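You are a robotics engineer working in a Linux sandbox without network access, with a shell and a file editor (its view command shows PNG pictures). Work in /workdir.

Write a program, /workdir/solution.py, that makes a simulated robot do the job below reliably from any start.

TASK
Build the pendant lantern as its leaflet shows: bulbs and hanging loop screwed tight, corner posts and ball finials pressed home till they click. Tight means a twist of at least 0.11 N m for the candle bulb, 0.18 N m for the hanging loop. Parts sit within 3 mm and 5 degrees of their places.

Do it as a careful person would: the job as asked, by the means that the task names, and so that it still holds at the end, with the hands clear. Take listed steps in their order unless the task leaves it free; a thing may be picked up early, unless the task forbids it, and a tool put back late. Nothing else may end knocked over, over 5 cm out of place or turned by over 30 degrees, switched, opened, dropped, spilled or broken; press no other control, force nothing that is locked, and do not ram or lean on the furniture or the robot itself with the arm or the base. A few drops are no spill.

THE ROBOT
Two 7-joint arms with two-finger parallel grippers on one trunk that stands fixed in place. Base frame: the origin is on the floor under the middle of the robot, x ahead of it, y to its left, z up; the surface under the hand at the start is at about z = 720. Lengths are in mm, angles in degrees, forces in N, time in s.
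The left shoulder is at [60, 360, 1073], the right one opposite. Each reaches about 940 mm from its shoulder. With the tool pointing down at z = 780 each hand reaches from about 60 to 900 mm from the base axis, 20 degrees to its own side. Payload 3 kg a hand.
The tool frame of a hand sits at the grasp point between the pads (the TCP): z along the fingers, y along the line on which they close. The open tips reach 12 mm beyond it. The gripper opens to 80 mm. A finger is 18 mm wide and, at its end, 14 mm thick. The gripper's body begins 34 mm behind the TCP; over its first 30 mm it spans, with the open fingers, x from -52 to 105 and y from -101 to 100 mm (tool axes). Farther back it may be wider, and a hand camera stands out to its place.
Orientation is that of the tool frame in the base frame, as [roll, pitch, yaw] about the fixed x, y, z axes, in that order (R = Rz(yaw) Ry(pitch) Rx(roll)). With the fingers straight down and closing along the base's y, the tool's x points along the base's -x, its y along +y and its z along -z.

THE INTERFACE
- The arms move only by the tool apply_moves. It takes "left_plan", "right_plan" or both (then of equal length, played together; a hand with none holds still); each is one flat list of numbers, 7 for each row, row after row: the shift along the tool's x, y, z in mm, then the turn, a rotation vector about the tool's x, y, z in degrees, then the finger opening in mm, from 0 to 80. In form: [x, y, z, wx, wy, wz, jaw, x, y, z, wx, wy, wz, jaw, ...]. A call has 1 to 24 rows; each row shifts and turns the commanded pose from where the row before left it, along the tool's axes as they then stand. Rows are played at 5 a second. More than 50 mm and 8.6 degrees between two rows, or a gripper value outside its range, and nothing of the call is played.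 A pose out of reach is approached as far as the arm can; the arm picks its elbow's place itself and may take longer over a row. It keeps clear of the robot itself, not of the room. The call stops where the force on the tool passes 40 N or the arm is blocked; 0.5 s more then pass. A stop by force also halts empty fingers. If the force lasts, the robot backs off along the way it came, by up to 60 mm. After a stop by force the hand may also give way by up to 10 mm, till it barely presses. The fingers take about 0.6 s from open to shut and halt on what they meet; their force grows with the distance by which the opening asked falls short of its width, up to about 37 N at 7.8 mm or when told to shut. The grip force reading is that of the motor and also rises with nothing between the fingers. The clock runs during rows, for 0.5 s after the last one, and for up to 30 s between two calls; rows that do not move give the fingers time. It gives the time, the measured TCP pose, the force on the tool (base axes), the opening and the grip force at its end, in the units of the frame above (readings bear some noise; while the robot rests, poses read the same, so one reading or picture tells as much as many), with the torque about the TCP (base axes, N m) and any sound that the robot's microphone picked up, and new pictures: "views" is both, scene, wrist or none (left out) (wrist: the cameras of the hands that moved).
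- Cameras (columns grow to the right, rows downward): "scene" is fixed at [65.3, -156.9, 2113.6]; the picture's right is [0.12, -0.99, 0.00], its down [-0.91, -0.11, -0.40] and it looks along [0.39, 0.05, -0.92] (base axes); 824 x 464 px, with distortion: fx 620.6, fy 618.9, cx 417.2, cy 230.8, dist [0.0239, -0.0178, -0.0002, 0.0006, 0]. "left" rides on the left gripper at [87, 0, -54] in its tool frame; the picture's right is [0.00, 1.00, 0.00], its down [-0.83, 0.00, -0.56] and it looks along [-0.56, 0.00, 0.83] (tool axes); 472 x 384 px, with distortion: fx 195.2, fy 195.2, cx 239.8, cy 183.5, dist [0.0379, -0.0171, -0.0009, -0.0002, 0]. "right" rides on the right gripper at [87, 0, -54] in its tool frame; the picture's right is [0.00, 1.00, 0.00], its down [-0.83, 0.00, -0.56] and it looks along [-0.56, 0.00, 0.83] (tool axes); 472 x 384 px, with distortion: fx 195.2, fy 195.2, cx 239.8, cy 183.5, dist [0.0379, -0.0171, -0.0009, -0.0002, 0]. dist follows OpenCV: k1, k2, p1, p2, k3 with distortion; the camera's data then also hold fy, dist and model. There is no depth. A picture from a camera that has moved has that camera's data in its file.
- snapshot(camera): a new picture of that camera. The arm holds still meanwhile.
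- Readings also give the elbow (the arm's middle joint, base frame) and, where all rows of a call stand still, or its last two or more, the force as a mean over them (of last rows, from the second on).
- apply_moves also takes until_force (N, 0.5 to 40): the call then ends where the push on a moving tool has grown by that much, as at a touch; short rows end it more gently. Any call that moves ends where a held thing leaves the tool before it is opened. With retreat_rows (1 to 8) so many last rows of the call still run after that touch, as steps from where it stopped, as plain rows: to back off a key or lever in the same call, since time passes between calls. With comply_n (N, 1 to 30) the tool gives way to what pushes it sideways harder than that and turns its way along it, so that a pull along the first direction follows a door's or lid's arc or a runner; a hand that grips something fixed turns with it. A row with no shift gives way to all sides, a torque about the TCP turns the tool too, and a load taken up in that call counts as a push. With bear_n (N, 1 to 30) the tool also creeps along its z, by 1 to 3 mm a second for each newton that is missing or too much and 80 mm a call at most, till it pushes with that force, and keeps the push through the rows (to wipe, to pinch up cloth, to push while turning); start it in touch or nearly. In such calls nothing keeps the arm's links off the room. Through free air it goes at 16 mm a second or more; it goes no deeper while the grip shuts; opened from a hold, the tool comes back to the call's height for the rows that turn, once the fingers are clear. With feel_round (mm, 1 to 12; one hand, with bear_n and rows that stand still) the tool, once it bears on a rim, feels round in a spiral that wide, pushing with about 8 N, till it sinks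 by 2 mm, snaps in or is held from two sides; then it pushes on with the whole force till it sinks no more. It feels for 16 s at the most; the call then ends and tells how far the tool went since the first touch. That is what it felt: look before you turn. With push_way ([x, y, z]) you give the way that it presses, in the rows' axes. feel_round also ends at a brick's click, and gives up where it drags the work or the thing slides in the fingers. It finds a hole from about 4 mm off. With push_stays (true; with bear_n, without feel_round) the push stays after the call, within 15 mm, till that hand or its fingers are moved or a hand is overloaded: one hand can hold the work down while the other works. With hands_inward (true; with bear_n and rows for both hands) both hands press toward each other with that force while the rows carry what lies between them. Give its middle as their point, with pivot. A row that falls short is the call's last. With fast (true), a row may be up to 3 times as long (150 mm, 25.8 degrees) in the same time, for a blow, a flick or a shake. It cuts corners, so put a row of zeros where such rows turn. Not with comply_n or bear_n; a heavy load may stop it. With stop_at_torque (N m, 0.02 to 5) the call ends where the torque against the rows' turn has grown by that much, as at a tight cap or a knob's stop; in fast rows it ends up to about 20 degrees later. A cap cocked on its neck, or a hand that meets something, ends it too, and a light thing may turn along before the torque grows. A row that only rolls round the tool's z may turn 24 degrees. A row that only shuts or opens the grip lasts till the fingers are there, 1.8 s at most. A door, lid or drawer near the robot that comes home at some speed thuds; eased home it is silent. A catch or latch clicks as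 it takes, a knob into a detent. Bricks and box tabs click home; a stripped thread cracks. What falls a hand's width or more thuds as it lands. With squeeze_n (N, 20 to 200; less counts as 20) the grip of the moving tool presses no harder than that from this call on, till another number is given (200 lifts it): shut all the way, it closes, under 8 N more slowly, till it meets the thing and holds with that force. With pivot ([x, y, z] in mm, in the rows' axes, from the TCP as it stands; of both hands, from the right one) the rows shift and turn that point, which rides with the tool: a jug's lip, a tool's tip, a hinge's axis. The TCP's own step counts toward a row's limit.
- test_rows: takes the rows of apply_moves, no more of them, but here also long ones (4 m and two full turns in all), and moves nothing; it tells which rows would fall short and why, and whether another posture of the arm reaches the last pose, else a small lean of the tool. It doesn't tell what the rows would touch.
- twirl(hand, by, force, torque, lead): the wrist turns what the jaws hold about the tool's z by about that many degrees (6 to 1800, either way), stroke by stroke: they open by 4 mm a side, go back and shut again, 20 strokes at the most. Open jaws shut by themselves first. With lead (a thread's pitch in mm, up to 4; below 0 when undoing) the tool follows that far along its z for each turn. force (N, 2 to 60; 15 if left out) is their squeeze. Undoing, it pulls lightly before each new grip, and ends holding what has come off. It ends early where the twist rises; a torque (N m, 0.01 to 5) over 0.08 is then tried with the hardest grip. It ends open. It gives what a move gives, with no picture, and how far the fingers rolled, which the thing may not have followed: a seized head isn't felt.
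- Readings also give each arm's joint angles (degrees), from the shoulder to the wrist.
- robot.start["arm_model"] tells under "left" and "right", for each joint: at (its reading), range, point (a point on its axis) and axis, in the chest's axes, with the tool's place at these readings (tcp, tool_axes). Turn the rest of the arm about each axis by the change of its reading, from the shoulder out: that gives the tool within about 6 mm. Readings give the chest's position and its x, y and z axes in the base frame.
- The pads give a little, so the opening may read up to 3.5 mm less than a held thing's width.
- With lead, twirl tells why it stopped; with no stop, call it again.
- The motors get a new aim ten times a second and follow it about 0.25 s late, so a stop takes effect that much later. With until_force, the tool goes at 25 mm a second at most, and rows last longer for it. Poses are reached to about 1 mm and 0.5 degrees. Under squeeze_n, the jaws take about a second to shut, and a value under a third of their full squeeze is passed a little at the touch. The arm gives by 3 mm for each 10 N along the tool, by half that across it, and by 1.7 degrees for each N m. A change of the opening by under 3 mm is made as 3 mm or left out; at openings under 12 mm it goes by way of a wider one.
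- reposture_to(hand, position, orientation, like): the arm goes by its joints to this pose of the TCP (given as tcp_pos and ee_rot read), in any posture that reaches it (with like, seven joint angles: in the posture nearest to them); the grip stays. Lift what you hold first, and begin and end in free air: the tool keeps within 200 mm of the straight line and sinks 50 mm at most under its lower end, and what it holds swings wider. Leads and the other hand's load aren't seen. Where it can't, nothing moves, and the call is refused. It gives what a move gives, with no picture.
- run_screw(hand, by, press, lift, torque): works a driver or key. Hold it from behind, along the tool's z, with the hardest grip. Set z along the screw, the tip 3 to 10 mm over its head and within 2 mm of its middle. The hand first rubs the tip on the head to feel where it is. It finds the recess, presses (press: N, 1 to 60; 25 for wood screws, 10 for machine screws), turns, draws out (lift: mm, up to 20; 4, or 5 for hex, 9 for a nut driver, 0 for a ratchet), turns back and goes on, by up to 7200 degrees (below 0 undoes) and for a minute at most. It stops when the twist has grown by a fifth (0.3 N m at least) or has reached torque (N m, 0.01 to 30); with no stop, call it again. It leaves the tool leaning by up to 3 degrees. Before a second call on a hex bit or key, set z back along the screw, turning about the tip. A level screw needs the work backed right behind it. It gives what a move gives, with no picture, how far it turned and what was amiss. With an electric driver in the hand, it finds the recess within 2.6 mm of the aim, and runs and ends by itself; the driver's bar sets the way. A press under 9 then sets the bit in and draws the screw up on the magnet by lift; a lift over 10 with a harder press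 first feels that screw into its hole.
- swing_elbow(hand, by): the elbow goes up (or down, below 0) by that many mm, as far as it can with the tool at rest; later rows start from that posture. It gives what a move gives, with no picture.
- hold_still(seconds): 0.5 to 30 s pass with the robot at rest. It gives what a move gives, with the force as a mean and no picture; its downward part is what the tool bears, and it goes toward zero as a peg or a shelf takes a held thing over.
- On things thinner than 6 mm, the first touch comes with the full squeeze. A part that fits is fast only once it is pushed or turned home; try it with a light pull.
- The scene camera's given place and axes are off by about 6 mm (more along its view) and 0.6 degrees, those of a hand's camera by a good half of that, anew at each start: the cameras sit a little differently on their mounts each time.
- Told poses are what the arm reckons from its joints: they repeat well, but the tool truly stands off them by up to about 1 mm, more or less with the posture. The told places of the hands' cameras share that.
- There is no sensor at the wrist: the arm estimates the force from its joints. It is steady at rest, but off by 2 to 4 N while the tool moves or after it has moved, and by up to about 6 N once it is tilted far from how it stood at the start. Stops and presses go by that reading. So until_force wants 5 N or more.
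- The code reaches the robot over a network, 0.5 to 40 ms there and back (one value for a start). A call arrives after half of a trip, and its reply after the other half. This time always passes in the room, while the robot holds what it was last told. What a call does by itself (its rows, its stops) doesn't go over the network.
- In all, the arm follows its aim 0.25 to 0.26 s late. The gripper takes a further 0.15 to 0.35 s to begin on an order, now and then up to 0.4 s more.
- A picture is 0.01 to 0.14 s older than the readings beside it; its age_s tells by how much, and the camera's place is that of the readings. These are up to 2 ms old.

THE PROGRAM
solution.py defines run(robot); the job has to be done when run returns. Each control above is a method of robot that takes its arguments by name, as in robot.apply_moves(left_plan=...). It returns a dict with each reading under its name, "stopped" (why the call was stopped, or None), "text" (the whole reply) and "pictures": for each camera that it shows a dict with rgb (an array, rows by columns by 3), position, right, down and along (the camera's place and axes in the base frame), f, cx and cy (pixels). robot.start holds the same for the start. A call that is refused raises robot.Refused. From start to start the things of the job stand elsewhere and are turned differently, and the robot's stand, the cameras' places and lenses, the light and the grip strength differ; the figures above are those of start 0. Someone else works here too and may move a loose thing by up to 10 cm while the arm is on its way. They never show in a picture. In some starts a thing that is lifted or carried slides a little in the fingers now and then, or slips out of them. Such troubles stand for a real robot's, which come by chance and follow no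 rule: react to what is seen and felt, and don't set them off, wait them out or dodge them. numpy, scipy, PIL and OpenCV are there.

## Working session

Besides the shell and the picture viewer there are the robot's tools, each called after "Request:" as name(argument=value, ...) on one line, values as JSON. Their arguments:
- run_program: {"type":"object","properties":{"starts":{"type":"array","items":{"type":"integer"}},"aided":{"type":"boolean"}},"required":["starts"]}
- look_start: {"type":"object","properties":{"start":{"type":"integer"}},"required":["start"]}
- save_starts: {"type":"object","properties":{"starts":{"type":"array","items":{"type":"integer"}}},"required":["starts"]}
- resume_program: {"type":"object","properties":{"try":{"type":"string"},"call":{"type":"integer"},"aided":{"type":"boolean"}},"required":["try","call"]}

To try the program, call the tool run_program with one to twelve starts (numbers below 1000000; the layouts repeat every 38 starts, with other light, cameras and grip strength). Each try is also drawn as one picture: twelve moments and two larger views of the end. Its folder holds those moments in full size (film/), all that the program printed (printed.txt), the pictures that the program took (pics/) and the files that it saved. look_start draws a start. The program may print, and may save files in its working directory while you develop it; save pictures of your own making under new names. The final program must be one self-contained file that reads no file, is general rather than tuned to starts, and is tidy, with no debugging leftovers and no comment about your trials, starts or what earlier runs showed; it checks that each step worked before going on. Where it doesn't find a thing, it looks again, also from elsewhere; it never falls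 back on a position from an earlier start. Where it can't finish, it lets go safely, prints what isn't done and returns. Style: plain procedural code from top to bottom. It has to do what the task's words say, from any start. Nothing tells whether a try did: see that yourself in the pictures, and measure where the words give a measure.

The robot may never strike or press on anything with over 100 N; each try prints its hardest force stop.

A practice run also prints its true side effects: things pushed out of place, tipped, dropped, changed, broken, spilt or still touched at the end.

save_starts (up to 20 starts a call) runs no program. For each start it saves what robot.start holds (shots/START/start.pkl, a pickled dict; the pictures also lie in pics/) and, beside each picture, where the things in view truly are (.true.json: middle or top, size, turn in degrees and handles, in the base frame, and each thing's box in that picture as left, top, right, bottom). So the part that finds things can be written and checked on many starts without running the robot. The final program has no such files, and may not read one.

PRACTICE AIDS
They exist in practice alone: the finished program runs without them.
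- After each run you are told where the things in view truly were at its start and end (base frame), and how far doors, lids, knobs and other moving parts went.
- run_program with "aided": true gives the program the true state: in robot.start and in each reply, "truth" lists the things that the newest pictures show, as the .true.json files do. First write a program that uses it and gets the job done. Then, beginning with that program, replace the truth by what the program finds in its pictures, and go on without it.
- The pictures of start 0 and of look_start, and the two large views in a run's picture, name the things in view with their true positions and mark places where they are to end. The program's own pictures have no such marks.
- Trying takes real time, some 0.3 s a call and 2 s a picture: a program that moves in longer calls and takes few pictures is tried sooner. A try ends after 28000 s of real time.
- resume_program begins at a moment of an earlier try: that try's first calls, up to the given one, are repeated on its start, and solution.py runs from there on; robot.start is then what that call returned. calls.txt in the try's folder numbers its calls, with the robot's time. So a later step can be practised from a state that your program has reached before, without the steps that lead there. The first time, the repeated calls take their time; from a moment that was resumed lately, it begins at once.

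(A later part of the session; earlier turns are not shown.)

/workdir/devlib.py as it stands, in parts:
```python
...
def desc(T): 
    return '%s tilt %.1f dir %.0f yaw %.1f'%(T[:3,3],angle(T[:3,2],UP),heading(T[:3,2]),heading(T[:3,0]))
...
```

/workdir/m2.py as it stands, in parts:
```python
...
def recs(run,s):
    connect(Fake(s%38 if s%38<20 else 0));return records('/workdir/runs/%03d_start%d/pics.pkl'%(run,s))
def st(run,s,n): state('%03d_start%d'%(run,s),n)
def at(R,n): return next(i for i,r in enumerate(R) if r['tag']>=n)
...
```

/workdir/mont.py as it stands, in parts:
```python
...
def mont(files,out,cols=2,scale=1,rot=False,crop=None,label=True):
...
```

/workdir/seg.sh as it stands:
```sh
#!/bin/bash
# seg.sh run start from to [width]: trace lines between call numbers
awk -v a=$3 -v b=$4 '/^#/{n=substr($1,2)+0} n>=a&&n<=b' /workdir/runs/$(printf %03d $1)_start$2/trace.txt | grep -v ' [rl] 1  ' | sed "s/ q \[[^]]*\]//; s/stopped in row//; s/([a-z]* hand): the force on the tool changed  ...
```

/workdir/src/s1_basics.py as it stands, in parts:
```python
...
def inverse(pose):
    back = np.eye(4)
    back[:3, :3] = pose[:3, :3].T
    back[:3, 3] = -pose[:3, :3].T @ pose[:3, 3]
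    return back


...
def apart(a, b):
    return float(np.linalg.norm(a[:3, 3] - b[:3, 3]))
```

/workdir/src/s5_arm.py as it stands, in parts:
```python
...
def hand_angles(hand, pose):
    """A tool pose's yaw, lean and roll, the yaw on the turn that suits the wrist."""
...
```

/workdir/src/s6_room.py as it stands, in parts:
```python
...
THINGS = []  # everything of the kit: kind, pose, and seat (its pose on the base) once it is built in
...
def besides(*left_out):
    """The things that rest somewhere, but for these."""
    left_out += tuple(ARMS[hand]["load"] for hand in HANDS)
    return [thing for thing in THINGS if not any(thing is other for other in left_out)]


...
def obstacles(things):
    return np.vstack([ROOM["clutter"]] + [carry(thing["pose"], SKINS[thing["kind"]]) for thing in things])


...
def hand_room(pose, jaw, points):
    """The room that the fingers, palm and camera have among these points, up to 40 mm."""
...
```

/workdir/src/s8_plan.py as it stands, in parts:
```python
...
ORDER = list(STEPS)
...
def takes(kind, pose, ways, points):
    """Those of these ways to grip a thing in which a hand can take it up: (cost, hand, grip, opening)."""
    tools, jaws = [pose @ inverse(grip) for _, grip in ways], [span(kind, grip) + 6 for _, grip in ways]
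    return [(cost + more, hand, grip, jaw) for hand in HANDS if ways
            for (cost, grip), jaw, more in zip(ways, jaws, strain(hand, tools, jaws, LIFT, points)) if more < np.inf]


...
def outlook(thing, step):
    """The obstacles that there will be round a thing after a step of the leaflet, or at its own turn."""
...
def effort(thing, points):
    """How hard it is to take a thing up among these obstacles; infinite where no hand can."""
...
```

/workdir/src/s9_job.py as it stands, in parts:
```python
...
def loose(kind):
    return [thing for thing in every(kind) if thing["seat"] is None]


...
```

```bash
cd /workdir; cat devlib.py | head -80; cat mont.py | head -30
```

```text
import pickle,time
from mont import mont
np.set_printoptions(precision=2,suppress=True,linewidth=200)
def told(r,h):
    T=shift(*r[h+'_tcp_pos']);T[:3,:3]=Rotation.from_euler('xyz',r[h+'_ee_rot'],degrees=True).as_matrix();return T
def load(path,usecam=False):
    V=[]
    for c in records(path):
        h=c['hand'];T=told(c['read'],h)
        if usecam:
            C=shift(*c['position']);C[:3,:3]=Rotation.from_matrix(np.column_stack([c['right'],c['down'],c['along']])).as_matrix()
            N=shift(86.6,0,-54.4);s,k=0.5622,0.8270;N[:3,:3]=Rotation.from_matrix(np.column_stack([[0,1,0],[-k,0,-s],[-s,0,k]])).as_matrix()
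            T=C@inverse(N)
        v=make_view(c,h,T,c['read'][h+'_grip_width']);v['rgb']=c['rgb'];v['tag']=c['tag'];v['rec']=c;V.append(v)
    return V
def overlay(view,items,size=560,pad=12,others=(),gamma=.7,full=False):
    pts=[]
    for form,pose in items:
        rows=edge_points(view,form,pose,list(others))
        if len(rows)<1: continue
        px,w,g=across_edges(view,carry(pose,rows[:,:3]),rows[:,3:6]@pose[:3,:3].T)
        gap,cl=find_edges(view,px,w,rows[:,6],rows[:,7],2)
        pts+=[(p,(0,255,0) if (abs(a)<.8 and c>.2) else (0,0,255) if c>.2 else (255,128,0)) for p,a,c in zip(px,gap,cl)]
    if pts and not full:
        A=np.array([p for p,_ in pts]);c=(A.min(0)+A.max(0))/2;r=(A.max(0)-A.min(0)).max()/2+pad
    else: c=np.array([236,192.]);r=236
    s=size/2/r;M=np.array([[s,0,size/2-c[0]*s],[0,s,size/2-c[1]*s]])
    im=cv2.warpAffine(((view['rgb'][:,:,::-1]/255.)**gamma*255).astype(np.uint8),M,(size,size),flags=cv2.INTER_CUBIC)
    for p,col in pts: cv2.circle(im,tuple(np.round((p*s+M[:,2])*4).astype(int).tolist()),4,col,-1,cv2.LINE_AA,2)
    return im
def desc(T): 
    return '%s tilt %.1f dir %.0f yaw %.1f'%(T[:3,3],angle(T[:3,2],UP),heading(T[:3,2]),heading(T[:3,0]))
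def fit_dims(maker,params,free,poses,groups,leeway,eye=False,reaches=(6,6,4,4,3,2,2,1.5,1.5,1.5),prior=5):
    """poses: list of poses; groups: list of view lists; joint Gauss-Newton incl. shape params"""
    params=dict(params);poses=list(poses);n=len(free);m=len(poses)
    sig=np.hstack([np.full(n,prior),np.tile(leeway,m),[4,4,4,1,1,1] if eye else np.zeros(6)]);K=1/np.maximum(sig,1e-4)**2
    from scipy.spatial import cKDTree
    for span in reaches:
        form=maker(**params);forms=[maker(**{**params,k:params[k]+.002}) for k in free]
        J=[];G=[];C=[]
        for j,(pose,views) in enumerate(zip(poses,groups)):
            for v in views:
                rows=edge_points(v,form,pose,[])
                if len(rows)<4: continue
                P=carry(pose,rows[:,:3]);N=rows[:,3:6]@pose[:3,:3].T;E=camera(v)
                px,w,g=across_edges(v,P,N);gap,cl=find_edges(v,px,w,rows[:,6],rows[:,7],span)
                A=np.zeros((len(P),len(sig)))
                for i,f2 in enumerate(forms):
                    r2=edge_points(v,f2,pose,[]);d,ix=cKDTree(r2[:,:6]).query(rows[:,:6])
                    A[:,i]=np.where(d<.02,((r2[ix,:3]-rows[:,:3])*rows[:,3:6]).sum(1)/.002*g,0)
                pull=N*g[:,None]
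                A[:,n+6*j:n+6*j+6]=np.hstack([pull,np.radians(np.cross(P-pose[:3,3],pull))])
                A[:,-6:]=np.hstack([-pull@E[:3,:3],-np.radians(np.cross(P-E[:3,3],pull))@E[:3,:3]])
                J.append(A);G.append(gap);C.append(cl)
        J=np.vstack(J);G=np.hstack(G);C=np.hstack(C);st=np.zeros(len(sig))
        for sc in(span,span/2,span/3):
            W=2*C/(1+((G-J@st)/sc)**2)**2;H=(J.T*W)@J+np.diag(K);st=np.linalg.solve(H,J.T@(W*G))
        for i,k in enumerate(free): params[k]+=st[i]
        for j in range(m): poses[j]=nudged(poses[j],st[n+6*j:n+6*j+6],poses[j][:3,3].copy())
        if eye: h=groups[0][0]['hand'];EYES[h]=EYES[h]@shift(*st[-6:-3])@turn(*st[-3:])
    res=(G-J@st)[C>.2];sd=np.sqrt(np.diag(np.linalg.inv(H)))
    print('med|res| %.3f agree %.2f'%(np.median(abs(res)),np.mean((abs(G-J@st)<.8)&(C>.2))),{k:'%.2f±%.2f'%(params[k],s) for k,s in zip(free,sd)})
    for p in poses: print('   ',desc(p))
    return params,poses

def records(path):
    out=[]
    with open(path,'rb') as f:
        while True:
            try: x=pickle.load(f)
            except EOFError: return out
            out+= x if isinstance(x,list) else [x]
def one(c):
    h=c['hand'];EYES.update(c.get('eyes',{}));TINTS.update(c.get('tints',{}));v=make_view(c,h,told(c['read'],h),c['read'][h+'_grip_width']);v['rgb']=c['rgb'];v['rec']=c;return v
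def scene(c):
    THINGS[:]=c['things']
    for h in HANDS: ARMS[h]['load']=None if c['load'][h] is None else THINGS[c['load'][h]]
    return one(c)
import cv2,numpy as np,sys,glob
def mont(files,out,cols=2,scale=1,rot=False,crop=None,label=True):
    ims=[]
    for f in files:
        im=cv2.imread(f) if isinstance(f,str) else f
        if crop: im=im[crop[1]:crop[3],crop[0]:crop[2]]
        if rot: im=im[::-1,::-1]
        im=cv2.resize(im,None,fx=scale,fy=scale,interpolation=cv2.INTER_CUBIC if scale>=1 else cv2.INTER_AREA)
        if label and isinstance(f,str): cv2.putText(im,f.split('/')[-1][:-4],(3,14),0,0.5,(0,255,255),1)
        ims.append(im)
    H=max(i.shape[0] for i in ims);W=max(i.shape[1] for i in ims)
    ims=[cv2.copyMakeBorder(i,0,H-i.shape[0],0,W-i.shape[1],0) for i in ims]
    while len(ims)%cols: ims.append(np.zeros_like(ims[0]))
    cv2.imwrite(out,np.vstack([np.hstack(ims[i:i+cols]) for i in range(0,len(ims),cols)]))
```

```bash
cd /workdir; cat > y1.py <<'E'
exec(open("m2.py").read())
note=lambda *a:None
import sys,time
run,s,n=map(int,sys.argv[1:4]); kind=sys.argv[4]
st(run,s,n)
for t in THINGS: print(t['kind'],desc(t['pose']),t['seat'] is not None)
thing=loose(kind)[0]
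now=obstacles(besides(thing))
for name,ways in(('grips',grips),('rough',rough_grips)):
    t0=time.time();W=ways(kind,thing['pose'])
    T=sorted(takes(kind,thing['pose'],W,now),key=lambda w:w[0])
    print(name,len(W),len(T),time.time()-t0)
    for c,h,g,j in T[:14]:
        tool=thing['pose']@inverse(g);print('  %.1f'%c,h,tool[:3,3],hand_angles(h,tool),'jaw %.0f'%j,'room %.1f'%hand_room(tool,j,now))
E
python3 y1.py 51 201 406 loop
```

```text
base [715.83 -47.19 720.  ] tilt 0.0 dir 0 yaw 178.7 False
roof [674.99 158.21 720.  ] tilt 0.0 dir 75 yaw -167.9 False
block [ 655.2  -370.68  720.  ] tilt 0.0 dir 149 yaw 179.9 False
rack [675.18 330.62 720.  ] tilt 0.0 dir -17 yaw -2.2 False
post [759.06 327.09 728.  ] tilt 0.2 dir 76 yaw -4.9 False
post [590.79 333.63 728.  ] tilt 0.2 dir 67 yaw -1.7 False
post [703.56 329.6  728.  ] tilt 0.1 dir 139 yaw -4.2 False
post [647.79 331.   728.  ] tilt 0.4 dir 118 yaw -5.2 False
bulb [748.3  -29.44 795.3 ] tilt 0.0 dir 0 yaw -7.9 True
bulb [683.32 -28.33 802.4 ] tilt 0.0 dir 0 yaw 58.8 False
bulb [714.97 -84.18 795.3 ] tilt 0.0 dir 0 yaw -7.3 True
sleeve [748.3  -29.44 754.2 ] tilt 0.0 dir 0 yaw -1.4 True
sleeve [684.23 -27.95 754.2 ] tilt 0.0 dir 0 yaw -1.3 True
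sleeve [714.97 -84.18 754.2 ] tilt 0.0 dir 0 yaw -1.4 True
cup [748.3  -29.44 742.  ] tilt 0.0 dir 0 yaw 28.6 True
cup [714.97 -84.18 742.  ] tilt 0.0 dir 0 yaw 13.7 True
cup [684.23 -27.95 742.  ] tilt 0.0 dir 0 yaw -1.2 True
loop [ 865.74 -129.47  734.92] tilt 103.5 dir 53 yaw 143.3 False
collar [590.09 -69.26 720.  ] tilt 0.0 dir -165 yaw 0.0 False
finial [512.69 -30.34 727.82] tilt 86.0 dir 148 yaw -122.0 False
finial [ 603.57 -207.37  727.76] tilt 85.9 dir -155 yaw -65.1 False
finial [521.01 310.33 727.8 ] tilt 86.0 dir 70 yaw 160.2 False
finial [813.54  90.02 727.82] tilt 86.0 dir 61 yaw 150.6 False
grips 10 0 0.04558229446411133
rough 572 12 1.3949317932128906
  21.9 right [ 866.6  -121.62  749.78] [-36.71  -0.    26.  ] jaw 35 room 14.2
  21.9 right [ 866.6  -121.62  749.78] [143.29  -0.   -26.  ] jaw 35 room 14.2
  22.0 right [ 869.81 -124.01  749.78] [143.29  -0.   -26.  ] jaw 35 room 14.2
  22.0 right [ 869.81 -124.01  749.78] [-36.71  -0.    26.  ] jaw 35 room 14.2
  22.5 right [ 873.02 -126.4   749.78] [143.29  -0.   -26.  ] jaw 35 room 14.2
  22.5 right [ 873.02 -126.4   749.78] [-36.71  -0.    26.  ] jaw 35 room 14.2
  26.3 right [ 869.77 -124.15  750.08] [163.29   8.   -26.  ] jaw 38 room 11.2
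  26.4 right [ 869.81 -124.01  749.78] [-46.71   8.    26.  ] jaw 36 room 10.9
  27.3 right [ 869.69 -124.09  750.08] [-56.71   8.    26.  ] jaw 38 room 11.2
  28.7 right [ 869.4  -124.28  750.79] [123.29 -15.   -26.  ] jaw 38 room 8.6
  28.9 right [ 869.4  -124.28  750.79] [-56.71  15.    26.  ] jaw 38 room 8.6
  33.1 right [ 870.39 -123.23  736.49] [-116.71   30.      0.  ] jaw 43 room 2.6
```

```bash
cd /workdir; for d in runs/0[345]*_start*; do s=${d##*start}; s=${s%%_*}; if [ $((s%38)) = 11 ] && [ -f $d/trace.txt ]; then echo "== $d"; awk '/^#/{n=$1} /^(PLAN|PUSH) loop/{print n,$0}' $d/trace.txt | cut -c1-190; fi; done; echo; grep -hE "^PLAN loop" runs/0[2345]*/trace.txt | wc -l; cat > y2.py <<'E'
import re,glob,collections
import numpy as np
# all rough picks: outcome
num=r'(-?[\d.]+)'
rows=[]
for f in sorted(glob.glob('runs/0[2345]*/trace.txt')):
    L=open(f,errors='ignore').read().split('\n')
    for i,l in enumerate(L):
        m=re.match(r'PLAN (\w+) (\w+) \[(.*?)\] tilt '+num+' dir '+num+' yaw '+num+r' pick \[(.*?)\] to \[(.*?)\]',l)
        if not m: continue
        kind,hand,pos,tilt,d,yaw,pick,to=m.groups();tilt=float(tilt);d=float(d);pick=np.array(pick.split(),float)
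        if tilt<45: continue
        off=(pick[0]-d+90)%180-90
        out='ok'
        for l2 in L[i+1:i+60]:
            if l2.startswith('PLAN'): break
            if l2.startswith('SETBACK'): out=l2.split('[')[0][8:40];break
        # closing line slope along the axis
        y=np.array([-np.sin(np.radians(pick[0]))*np.cos(np.radians(pick[2])),np.cos(np.radians(pick[0]))*np.cos(np.radians(pick[2])),np.sin(np.radians(pick[2]))])
        ax=np.array([np.cos(np.radians(d))*np.sin(np.radians(tilt)),np.sin(np.radians(d))*np.sin(np.radians(tilt)),np.cos(np.radians(tilt))])
        a=np.degrees(np.arccos(abs(y@ax)))
        if abs(off)>6 or abs(pick[2])>5: rows.append((kind,'end' if abs(off)>50 else 'side',round(off),round(pick[1]),round(pick[2]),round(a),out,f.split('/')[1]))
for r in sorted(rows): print(*r)
E
python3 y2.py
```

```text
== runs/030_start11
#68 PLAN loop right [ 864.8 -129.4  734.9] tilt 103.5 dir 54 yaw 143.9 pick [ 33.9 -25.   -0. ] to [ 500.  -273.3  734.8] [ 70.  -24.9  -0. ]
== runs/032_start11
#490 PLAN loop right [ 864.4 -129.4  734.9] tilt 103.5 dir 54 yaw 143.6 pick [ 53.6 -26.5   0. ] to [ 663.5 -233.5  734.8] [-45.  -26.4  -0. ]
#937 PLAN loop right [ 666.4 -235.1  734.9] tilt 103.3 dir -49 yaw 41.1 pick [131.1 -13.3  -0. ] to [714.  -47.9 973.5] [149.1  90.   -0. ]
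== runs/036_start49
#484 PLAN loop right [ 866.  -129.2  734.9] tilt 103.5 dir 56 yaw 145.8 pick [ 55.8 -26.5   0. ] to [ 520.  -153.3  734.8] [ 90.  -26.4  -0. ]
#844 PLAN loop right [ 520.  -153.3  734.8] tilt 103.6 dir 90 yaw 180.0 pick [90.  48.6 -0. ] to [715.  -46.1 973.5] [ 89.4 -55.   -0. ]
== runs/051_start125
#415 PLAN loop right [ 865.5 -128.3  735.1] tilt 103.7 dir 54 yaw 144.2 pick [-35.8  -0.   26. ] to [ 520.  -153.3  734.8] [ 0.  -0.  26.1]
#470 PUSH loop right [ 875.2 -120.1  735.1] tilt 103.6 dir 55 yaw 144.5 [ 874.5 -101.7  756.8] [-112.5   45.     0. ] [ 859.9 -136.8  756.8]
#636 PLAN loop right [ 861.9 -145.9  734.8] tilt 103.4 dir 50 yaw 140.1 pick [140.1  -0.  -26. ] to [ 703.3 -250.   734.8] [-90.    0.  -25.8]
#868 PLAN loop right [ 703.3 -250.   734.8] tilt 103.6 dir 180 yaw -90.0 pick [ -0.  -13.6   0. ] to [715.  -46.9 973.5] [118.9  90.    0. ]
#871 PLAN loop right [ 690.6 -247.4  734.7] tilt 103.5 dir -178 yaw -87.7 pick [  2.3 -13.5   0. ] to [715.  -46.9 973.5] [118.9  90.    0. ]
== runs/051_start163
#436 PLAN loop right [ 865.6 -128.5  734.8] tilt 103.5 dir 54 yaw 144.1 pick [-35.9  -0.   26. ] to [ 520.  -153.3  734.8] [ 0.  -0.  25.9]
#491 PLAN loop right [ 872.5 -115.8  734.8] tilt 103.2 dir 49 yaw 138.9 pick [158.9   8.  -26. ] to [ 536.5 -113.5  734.8] [-25.1   7.9 -25.7]
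== runs/051_start201
#437 PLAN loop right [ 865.7 -129.5  734.9] tilt 103.5 dir 53 yaw 143.3 pick [143.3  -0.  -26. ] to [ 663.5 -233.5  734.8] [ 45.    0.  -25.9]

139
bulb side -30 8 0 60 ok 051_start135
bulb side -30 15 0 61 ok 049_start117
bulb side -20 0 0 70 ok 038_start79
bulb side -20 15 0 71 ok 030_start5
bulb side -20 15 0 71 ok 049_start119
bulb side -10 25 0 80 ok 051_start143
bulb side 0 0 -14 87 ok 032_start17
bulb side 0 0 -14 88 ok 030_start11
bulb side 0 0 -14 88 the hand met something on its wa 030_start17
bulb side 0 0 -14 88 the hand met something on its wa 030_start17
bulb side 0 0 -14 88 the hand met something on its wa 030_start17
bulb side 0 0 -14 88 the hand met something on its wa 030_start17
bulb side 0 0 -14 89 ok 036_start49
bulb side 0 0 -14 89 ok 038_start55
bulb side 0 0 -14 89 ok 051_start163
bulb side 0 0 -14 89 the hand met something on its wa 030_start11
bulb side 0 0 -14 89 the hand met something on its wa 030_start17
bulb side 0 0 14 88 ok 036_start41
bulb side 0 0 14 88 ok 041_start41
bulb side 0 0 14 89 ok 051_start201
bulb side 0 0 14 89 the hand met something on its wa 030_start17
bulb side 0 15 14 90 ok 032_start17
bulb side 20 30 -14 73 ok 038_start54
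bulb side 20 35 -14 73 ok 032_start16
bulb side 30 8 -14 63 ok 051_start142
bulb side 30 40 14 61 ok 033_start14
bulb side 30 40 14 61 ok 038_start52
finial end -90 -15 0 4 ok 030_start15
finial end -90 -15 0 4 ok 032_start18
finial end -90 -15 0 4 ok 033_start19
finial end -90 -15 0 4 ok 033_start19
finial end -90 -15 0 4 ok 038_start54
finial end -90 -15 0 4 ok 038_start57
finial end -90 -15 0 4 ok 049_start36
finial end -90 -15 0 4 ok 051_start125
finial end -90 0 0 4 ok 033_start2
finial end -90 0 0 4 ok 036_start40
finial end -90 0 0 4 ok 038_start52
finial end -90 0 0 4 ok 040_start47
finial end -90 0 0 4 ok 051_start135
finial end -90 0 0 4 ok 051_start135
finial end -90 15 0 4 ok 038_start86
finial end -90 25 0 4 ok 036_start49
finial end -90 30 0 4 ok 032_start11
finial end -90 40 0 4 ok 033_start4
finial end -90 40 0 4 ok 033_start4
finial end -90 40 0 4 ok 036_start42
finial end -90 40 0 4 ok 036_start42
finial end -90 40 0 4 ok 036_start49
finial end -90 40 0 4 ok 049_start118
finial end -90 40 0 4 ok 049_start36
finial end -90 40 0 4 stopped in row 3 (left hand): th 032_start11
finial end -90 45 0 2 ok 029_start11
finial end -90 45 0 2 ok 029_start4
finial end -90 45 0 4 ok 049_start36
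finial end -90 45 0 4 ok 051_start125
finial end -90 45 0 4 ok 051_start163
finial end -80 -15 0 10 ok 029_start11
finial end -80 -15 0 10 ok 051_start163
finial end -80 -15 0 11 it took a push to get at a loop  051_start125
finial end -80 -15 0 11 ok 051_start163
finial end -80 -15 0 11 ok 051_start163
finial end -80 -15 0 11 ok 051_start201
finial end -80 45 0 10 ok 029_start11
finial end -70 30 0 20 ok 038_start52
finial end 70 -25 0 21 ok 051_start125
finial end 80 -25 0 10 the finial slipped out of the fi 042_start19
finial end 90 -15 0 4 ok 032_start19
finial end 90 -15 0 4 ok 038_start56
finial end 90 0 0 4 ok 033_start14
finial end 90 0 0 4 ok 036_start40
finial end 90 0 0 4 ok 038_start85
finial end 90 0 0 4 ok 049_start116
finial end 90 0 0 4 ok 049_start35
finial end 90 0 0 4 ok 049_start35
finial end 90 0 0 4 ok 051_start123
finial end 90 15 0 4 ok 030_start10
finial end 90 35 0 4 ok 051_start201
finial end 90 45 0 2 ok 029_start4
finial end 90 45 0 4 ok 049_start118
finial end 90 45 0 4 the finial slipped out of the fi 051_start163
finial side -20 -15 0 70 ok 029_start4
finial side -10 8 0 80 there is no clear way for the ri 049_start36
finial side 20 -25 0 70 the finial slipped out of the fi 049_start116
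finial side 20 15 0 70 ok 033_start48
finial side 30 -25 0 60 ok 033_start1
finial side 30 -25 0 60 ok 033_start1
finial side 30 -25 0 60 ok 036_start39
finial side 30 -25 0 60 ok 036_start39
finial side 30 -25 0 60 ok 049_start2015
finial side 30 -25 0 60 ok 049_start2015
finial side 40 0 0 51 ok 029_start11
loop end -90 -15 0 13 ok 030_start15
loop end -90 -15 0 13 ok 038_start53
loop end -90 -15 0 13 ok 051_start137
loop end -90 0 -26 39 ok 051_start125
loop end -90 0 -26 40 the fingers did not close on the 051_start201
loop end -90 0 26 40 the fingers did not close on the 051_start125
loop end -90 0 26 40 the fingers did not close on the 051_start163
loop end -90 25 0 13 ok 049_start35
loop end -90 30 0 14 ok 032_start3
loop end -90 30 0 14 ok 049_start117
loop end -90 35 0 14 ok 041_start41
loop end -90 40 0 13 stopped in row 13 (right hand):  032_start18
loop end -80 30 0 16 ok 030_start9
loop end -80 30 0 16 stopped in row 6 (right hand): t 036_start47
loop end -80 30 0 17 ok 032_start9
loop end -80 30 0 17 ok 033_start9
loop end -70 8 -26 44 the fingers did not close on the 051_start163
loop end -70 30 0 23 ok 036_start47
loop end 70 -15 0 23 ok 029_start6
loop end 70 25 -14 19 the hand met something on its wa 030_start3
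loop end 70 25 -14 19 the hand met something on its wa 030_start3
loop end 70 25 -14 20 the hand met something on its wa 030_start3
loop end 70 25 -14 20 the hand met something on its wa 030_start3
loop end 70 25 -14 20 the hand met something on its wa 030_start3
loop end 70 25 -14 20 the hand met something on its wa 030_start3
loop end 80 30 0 16 ok 051_start123
loop end 80 30 0 17 ok 038_start85
loop end 90 -15 0 13 ok 036_start44
loop end 90 -15 0 13 ok 049_start120
loop end 90 -15 0 14 ok 033_start6
loop end 90 -15 0 14 ok 051_start142
loop end 90 0 0 13 ok 038_start57
loop end 90 0 0 13 ok 042_start19
loop end 90 0 0 14 ok 032_start18
loop end 90 30 0 13 ok 038_start79
loop end 90 30 0 13 the fingers did not close on the 036_start41
loop end 90 35 0 14 the fingers did not close on the 032_start18
loop end 90 40 0 14 ok 038_start56
loop side -30 30 0 61 stopped in row 4 (right hand): t 029_start11
loop side -20 -25 0 70 ok 030_start11
loop side -20 30 0 71 ok 051_start139
loop side 10 45 0 80 ok 033_start12
loop side 10 45 0 80 ok 036_start50
loop side 30 45 0 61 something is in the way of setti 029_start12
post side -3 -18 23 90 the post does not look as it did 032_start9
post side -3 -8 -23 90 the post does not look as it did 032_start9
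post side -3 8 23 90 the post does not look as it did 032_start9
post side -3 13 -23 90 the fingers did not close on the 032_start9
post side -3 37 -23 90 the fingers did not close on the 032_start9
post side 30 -15 0 60 the fingers did not close on the 030_start10
```

```bash
cd /workdir; awk '/^#/{n=$1} /^(PLAN|PUSH|SETBACK|CHECKP)/{print n,$0}' runs/051_start143/trace.txt | cut -c1-200 | head -48; for d in runs/0[34]*_start*; do s=${d##*start}; s=${s%%_*}; if [ $((s%38)) = 29 ] && [ -f $d/trace.txt ]; then echo "== $d"; awk '/^#/{n=$1} /^(PLAN|PUSH) bulb/{print n,$0}' $d/trace.txt | cut -c1-190; fi; done; ls runs | grep -E "start(29|67|105)$"
```

```text
#68 CHECKPOINT 68 scanned
#68 CHECKPOINT 68 surveyed
#68 PUSH bulb right [ 896.9 -161.6  740.4] tilt 96.2 dir 109 yaw -160.9 [ 867.7 -178.4  746.2] [ -0. -20.   0.] [ 867.7 -120.4  746.2]
#76 SETBACK it took a push to get at a bulb ['build', 'clear_ahead', 'push_out']
#117 CHECKPOINT 117 scanned
#117 CHECKPOINT 117 surveyed
#117 PUSH bulb right [ 909.  -136.5  740.7] tilt 96.6 dir 113 yaw -156.8 [ 875.2 -154.7  746.7] [180.  30.   0.] [875.2 -96.7 746.7]
#127 SETBACK it took a push to get at a bulb ['build', 'clear_ahead', 'push_out']
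#170 CHECKPOINT 170 scanned
#170 CHECKPOINT 170 surveyed
#170 CHECKPOINT 170 cup
#170 PLAN cup right [ 681.6 -233.5  720. ] tilt 0.0 dir 67 yaw 0.0 pick [90.  0.  0.] to [770.4 -87.6 770. ] [85.9 -0.  -0. ]
#198 CHECKPOINT 198 cup
#198 PLAN cup right [ 808.1 -294.9  720. ] tilt 0.0 dir 28 yaw -0.0 pick [90.  0.  0.] to [ 712.7 -115.5  770. ] [86. -0. -0.]
#225 CHECKPOINT 225 cup
#225 PLAN cup right [ 899.8 -204.8  720. ] tilt 0.0 dir 30 yaw -0.0 pick [195.  25.   0.] to [717.4 -51.4 770. ] [161.  25.   0.]
#252 CHECKPOINT 252 sleeve
#252 PLAN sleeve right [588.9 -39.4 720. ] tilt 0.0 dir 8 yaw -0.0 pick [120.  -0.   0.] to [770.2 -87.4 754.5] [116.  -0.  -0.]
#285 CHECKPOINT 285 sleeve
#285 PLAN sleeve right [ 592.8 -142.   720. ] tilt 0.0 dir -58 yaw -0.0 pick [-0.  0.  0.] to [ 712.9 -115.9  754.5] [11. -0. -0.]
#312 CHECKPOINT 312 sleeve
#312 PLAN sleeve right [ 531.3 -422.4  720. ] tilt 0.0 dir -161 yaw 0.0 pick [120.   0.  -0.] to [717.3 -51.8 754.5] [116.  -0.   0.]
#339 CHECKPOINT 339 bulb
#339 PLAN bulb right [ 548.6 -455.3  740.1] tilt 96.3 dir -13 yaw 77.3 pick [167.3 -21.3   0. ] to [770.1 -87.4 802.5] [-94.  75.  -0.]
#377 CHECKPOINT 377 screw
#409 CHECKPOINT 409 bulb
#409 PLAN bulb right [ 874.1 -355.1  741. ] tilt 97.7 dir 25 yaw 115.2 pick [195.2  25.    0. ] to [ 660.  -467.6  740.6] [80.  25.7 -0.1]
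#421 PLAN bulb right [ 660.  -467.6  740.6] tilt 97.0 dir -90 yaw -0.0 pick [90. -7.  0.] to [ 712.8 -115.9  802.5] [145.9  90.    0. ]
#445 CHECKPOINT 445 screw
#476 CHECKPOINT 476 bulb
#476 SETBACK no bulb is within reach ['build', 'build_in', 'bring', 'next_carry']
#517 CHECKPOINT 517 scanned
#517 CHECKPOINT 517 surveyed
#517 CHECKPOINT 517 bulb
#517 SETBACK no bulb is within reach ['build', 'build_in', 'bring', 'next_carry']
#557 CHECKPOINT 557 scanned
#557 CHECKPOINT 557 surveyed
#557 CHECKPOINT 557 bulb
#557 SETBACK no bulb is within reach ['build', 'build_in', 'bring', 'next_carry']
#598 CHECKPOINT 598 scanned
#598 CHECKPOINT 598 surveyed
#598 CHECKPOINT 598 bulb
#598 SETBACK no bulb is within reach ['build', 'build_in', 'bring', 'next_carry']
#639 CHECKPOINT 639 scanned
#639 CHECKPOINT 639 surveyed
#639 CHECKPOINT 639 bulb
#639 SETBACK no bulb is within reach ['build', 'build_in', 'bring', 'next_carry']
#680 CHECKPOINT 680 scanned
039_start29
```

```bash
cd /workdir; awk '/^#/{n=$1} /^(PLAN|PUSH|SETBACK|CHECKP)/{print n,$0}' runs/051_start127/trace.txt | cut -c1-200 | sed -n '22,70p'; ./seg.sh 51 127 468 478 200
```

```text
#470 CHECKPOINT 470 surveyed
#470 PUSH sleeve right [ 593.6 -170.   738.3] tilt 89.8 dir -111 yaw -21.3 [ 604.1 -129.6  751.7] [-0. 45.  0.] [ 604.1 -187.6  751.7]
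#477 SETBACK it took a push to get at a sleeve ['build', 'clear_ahead', 'push_out']
#518 CHECKPOINT 518 scanned
#531 CHECKPOINT 531 surveyed
#531 PUSH sleeve right [ 571.3 -224.4  738.2] tilt 90.2 dir 67 yaw 156.6 [ 603.3 -153.2  751.4] [-0. 45.  0.] [ 603.3 -191.2  751.4]
#538 SETBACK it took a push to get at a sleeve ['build', 'clear_ahead', 'push_out']
#579 CHECKPOINT 579 scanned
#593 CHECKPOINT 593 surveyed
#593 CHECKPOINT 593 sleeve
#593 PUSH sleeve right [ 593.4 -179.3  737.8] tilt 89.7 dir -116 yaw -26.1 [ 612.9 -145.6  759. ] [-22.5  58.    0. ] [ 590.7 -199.2  759. ]
#600 SETBACK it took a push to get at a sleeve ['build', 'build_in', 'bring', 'next_carry', 'push_out']
#641 CHECKPOINT 641 scanned
#654 CHECKPOINT 654 surveyed
#654 CHECKPOINT 654 sleeve
#654 PUSH sleeve right [ 565.7 -234.2  737.8] tilt 90.3 dir 64 yaw 153.9 [ 586.5 -172.6  759.7] [-45.  45.   0.] [ 601.  -207.7  759.7]
#661 SETBACK it took a push to get at a sleeve ['build', 'build_in', 'bring', 'next_carry', 'push_out']
#702 CHECKPOINT 702 scanned
#715 CHECKPOINT 715 surveyed
#715 CHECKPOINT 715 sleeve
#715 PUSH sleeve right [ 592.9 -186.3  737.6] tilt 89.7 dir -119 yaw -28.6 [ 602.5 -170.1  751.1] [-22.5  45.    0. ] [ 588.  -205.2  751.1]
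#722 SETBACK it took a push to get at a sleeve ['build', 'build_in', 'bring', 'next_carry', 'push_out']
#763 CHECKPOINT 763 scanned
#776 CHECKPOINT 776 surveyed
#776 CHECKPOINT 776 sleeve
#776 PUSH sleeve right [ 590.9 -187.9  737.5] tilt 89.7 dir -117 yaw -27.0 [ 600.8 -168.1  751. ] [-0. 30.  0.] [ 586.3 -203.2  751. ]
#783 SETBACK it took a push to get at a sleeve ['build', 'build_in', 'bring', 'next_carry', 'push_out']
#468 t841 r 12 [588.5 -194.3 854.1] [182.7 10.2 0.1] F [0.5 2. 0.3] w 80.1 0.0 
#470 look 120
IDENTIFY sleeve [584.9 -194.5 745.5] 463 4 [593.6 -170. 738.3] tilt 89.8 dir -111 yaw -21.3 None
CHECKPOINT 470 surveyed
PUSH sleeve right [593.6 -170. 738.3] tilt 89.8 dir -111 yaw -21.3 [604.1 -129.6 751.7] [-0. 45. 0.] [604.1 -187.6 751.7]
#471 t877 r 24 [588.7 -194.6 853.9] [7. 43.8 -0.] F [-1.9 -0.8 -0.5] w 13.9 0.0 
#472 t879 r 8 [603.8 -129.5 796.8] [0.2 45. -0.1] F [-1. -1.3 2.8] w 13.9 0.0 
#473 t881 r 4 jaw [603.7 -129.6 796.8] [0.2 45. -0.1] F [-0.9 -1.2 2.7] w 0.0 31.7 
#474 t884 r 12 uf7.0} [604.2 -129.3 750.4] [0.1 45. -0.] F [-0.2 1. 1.7] w 0.0 31.7 
#475 t888 r 24 uf10.0} [604.2 -159.2 752.5] [-0. 44.9 0.1] F [-1. 2.4 0.8] w 0.0 31.7 19 FORCE 
#476 t890 r 8 uf15.0} [603.9 -129.9 749.7] [0.1 44.9 0.1] F [-2.2 -1.2 1.4] w 0.0 31.8 
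#477 t892 r 6 [604.6 -129.9 795.] [-0. 45.3 -0.1] F [0.4 -2.1 -0.6] w 0.0 32.1 
SETBACK it took a push to get at a sleeve ['build', 'clear_ahead', 'push_out']
#478 t893 r 4 jaw [604.7 -129.8 795.4] [-0. 45.3 -0.1] F [-0.1 -1.8 -0.9] w 9.9 0.1 
```

```bash
cd /workdir; cat > y3.py <<'E'
exec(open("m2.py").read())
import sys
run,s=map(int,sys.argv[1:3]);tags=list(map(int,sys.argv[3:]))
R=recs(run,s)
ims=[]
for n in tags:
    r=R[at(R,n)];im=np.ascontiguousarray(r['rgb'][:,:,::-1]);cv2.putText(im,'#%d'%r['tag'],(3,15),0,.5,(0,0,255),1);ims.append(im)
mont(ims,'v/a.png',cols=2,scale=1.3)
E
python3 y3.py 51 127 467 470 531 776; ls runs/051_start143 runs/051_start143/pics | head -20
```

```text
runs/051_start143:
calls.txt
film
film.png
pics
pics.pkl
printed.txt
solution.py
state_117.pkl
state_170.pkl
state_198.pkl
state_225.pkl
state_252.pkl
state_285.pkl
state_312.pkl
state_339.pkl
state_377.pkl
state_409.pkl
state_445.pkl
state_476.pkl
```

View /workdir/v/a.png

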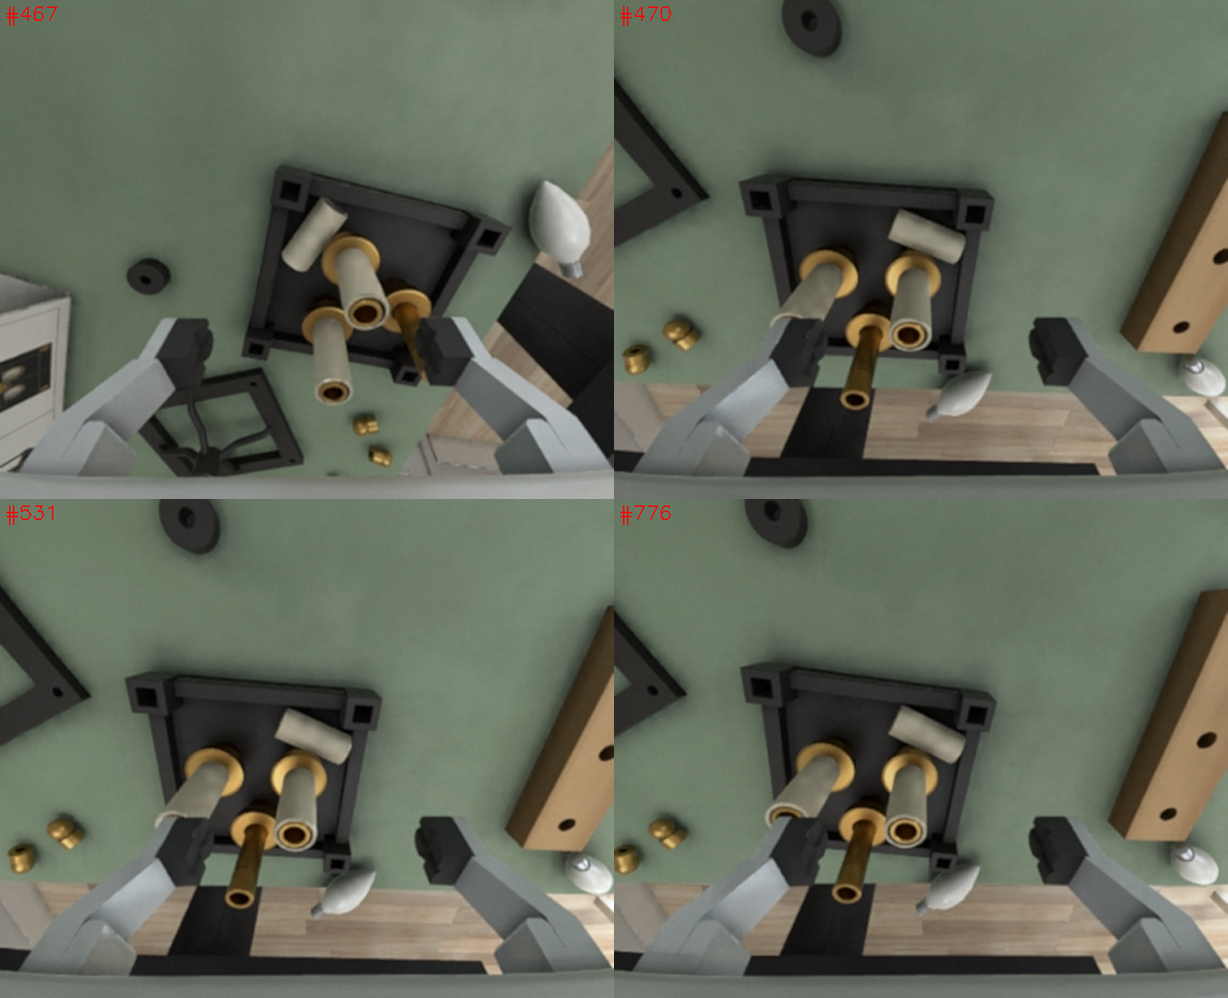

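```bash
cd /workdir; cat > y1.py <<'E'
exec(open("m2.py").read())
note=lambda *a:None
import sys,time
run,s,n=map(int,sys.argv[1:4]); kind=sys.argv[4]
st(run,s,n)
near=np.array(list(map(float,sys.argv[5:7])))
thing=min(loose(kind),key=lambda t:np.linalg.norm(t['pose'][:2,3]-near))
for t in THINGS:
    if apart(t['pose'],thing['pose'])<200: print(t['kind'],desc(t['pose']),t['seat'] is not None)
now=obstacles(besides(thing))
for name,ways in(('grips',grips),('rough',rough_grips)):
    t0=time.time();W=ways(kind,thing['pose'])
    T=sorted(takes(kind,thing['pose'],W,now),key=lambda w:w[0])
    print(name,len(W),len(T),time.time()-t0)
    for c,h,g,j in T[:8]:
        tool=thing['pose']@inverse(g);print('  %.1f'%c,h,tool[:3,3],hand_angles(h,tool),'jaw %.0f'%j,'room %.1f'%hand_room(tool,j,now))
print('outlook',[(s,round(effort(thing,outlook(thing,s)),1)) for s in ORDER[:ORDER.index(kind)+1]])
E
python3 y1.py 51 143 68 bulb 897 -160 > o1.txt & python3 y1.py 51 143 170 bulb 900 -100 > o2.txt; wait; cat o1.txt o2.txt; python3 y3.py 51 143 20 40 117 170
```

```text
base [733.36 -85.09 720.  ] tilt 0.0 dir 0 yaw -94.0 False
bulb [ 896.93 -161.56  740.36] tilt 96.2 dir 109 yaw -160.9 False
bulb [ 873.77 -354.14  741.53] tilt 98.3 dir 24 yaw 114.2 False
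cup [ 807.94 -295.16  720.  ] tilt 0.0 dir 42 yaw 0.0 False
cup [ 899.61 -205.09  720.  ] tilt 0.0 dir 159 yaw -0.0 False
grips 29 0 0.08301997184753418
rough 1142 0 2.293628692626953
outlook [('cup', inf), ('sleeve', inf), ('bulb', inf)]
base [733.54 -84.95 720.  ] tilt 0.0 dir 0 yaw -94.1 False
bulb [ 922.64 -106.93  739.13] tilt 94.8 dir 123 yaw -147.1 False
cup [ 899.85 -204.83  720.  ] tilt 0.0 dir 30 yaw -0.0 False
grips 29 0 0.03531241416931152
rough 1111 0 1.5613830089569092
outlook [('cup', inf), ('sleeve', inf), ('bulb', inf)]
```

```bash
cd /workdir; cat runs/039_start29/printed.txt | head; ls runs/039_start29; python3 - <<'E'
import cv2
im=cv2.imread('/workdir/runs/051_start143/film.png');print(im.shape)
E
ls runs/051_start143/film
```

```text
Setback: a cup is no longer where it was.
The lantern is built.
calls.txt
film.png
printed.txt
solution.py
(1000, 1280, 3)
00_0s.png
01_36s.png
02_92s.png
03_159s.png
04_250s.png
05_365s.png
06_511s.png
07_739s.png
08_1028s.png
09_1207s.png
10_1421s.png
11_1580s.png
```

```bash
cd /workdir; python3 - <<'E'
from mont import mont
mont(['runs/051_start143/film/00_0s.png','runs/051_start143/film/11_1580s.png'],'v/b.png',cols=2,scale=0.8)
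import cv2
print(cv2.imread('v/b.png').shape)
E
head -c 1500 runs/039_start29/calls.txt; echo; sed -n '66,130p' runs/039_start29/calls.txt | cut -c1-100 | head -10
```

```text
(320, 1024, 3)
1 0.8 s apply_moves
2 1.5 s apply_moves
3 2.8 s apply_moves
4 4.1 s apply_moves
5 6.7 s apply_moves
6 9.2 s apply_moves
7 9.9 s apply_moves
8 9.9 s snapshot
9 12.1 s apply_moves
10 12.8 s apply_moves
11 12.8 s snapshot
12 14.9 s apply_moves
13 15.7 s apply_moves
14 15.7 s snapshot
15 17.6 s apply_moves
16 18.4 s apply_moves
17 18.4 s snapshot
18 20.3 s apply_moves
19 21.1 s apply_moves
20 21.1 s snapshot
21 23.0 s apply_moves
22 23.8 s apply_moves
23 23.8 s snapshot
24 27.7 s apply_moves
25 29.7 s apply_moves
26 30.4 s apply_moves
27 30.4 s snapshot
28 32.4 s apply_moves
29 33.1 s apply_moves
30 33.1 s snapshot
31 34.9 s apply_moves
32 35.6 s apply_moves
33 35.6 s snapshot
34 37.5 s apply_moves
35 38.3 s apply_moves
36 38.3 s snapshot
37 40.2 s apply_moves
38 40.9 s apply_moves
39 40.9 s snapshot
40 42.9 s apply_moves
41 43.6 s apply_moves
42 43.6 s snapshot
43 67.2 s apply_moves
44 68.1 s apply_moves
45 68.8 s apply_moves
46 68.9 s snapshot
47 71.9 s apply_moves
48 72.6 s apply_moves
49 72.6 s snapshot
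50 75.6 s apply_moves
51 76.3 s apply_moves
52 76.3 s snapshot
53 79.3 s apply_moves
54 80.0 s apply_moves
55 80.1 s snapshot
56 86.3 s apply_moves
57 87.8 s apply_moves
58 92.4 s apply_moves
59 93.1 s apply_moves
60 93.1 s snapshot
61 96.1 s apply_moves
62 96.8 s apply_moves
63 96.8 s snapshot
64 99.8 s apply_moves
65 100.6 s apply_moves
66 100.6 s snapshot
67 103.6 s apply_moves
68 104.3 s apply_moves
69 104.3 s snapshot
70 139.7 s apply_moves
71 145.0 s apply_moves
72 147.7
66 100.6 s snapshot
67 103.6 s apply_moves
68 104.3 s apply_moves
69 104.3 s snapshot
70 139.7 s apply_moves
71 145.0 s apply_moves
72 147.7 s apply_moves
73 148.4 s apply_moves
74 148.4 s snapshot
75 149.8 s apply_moves
```

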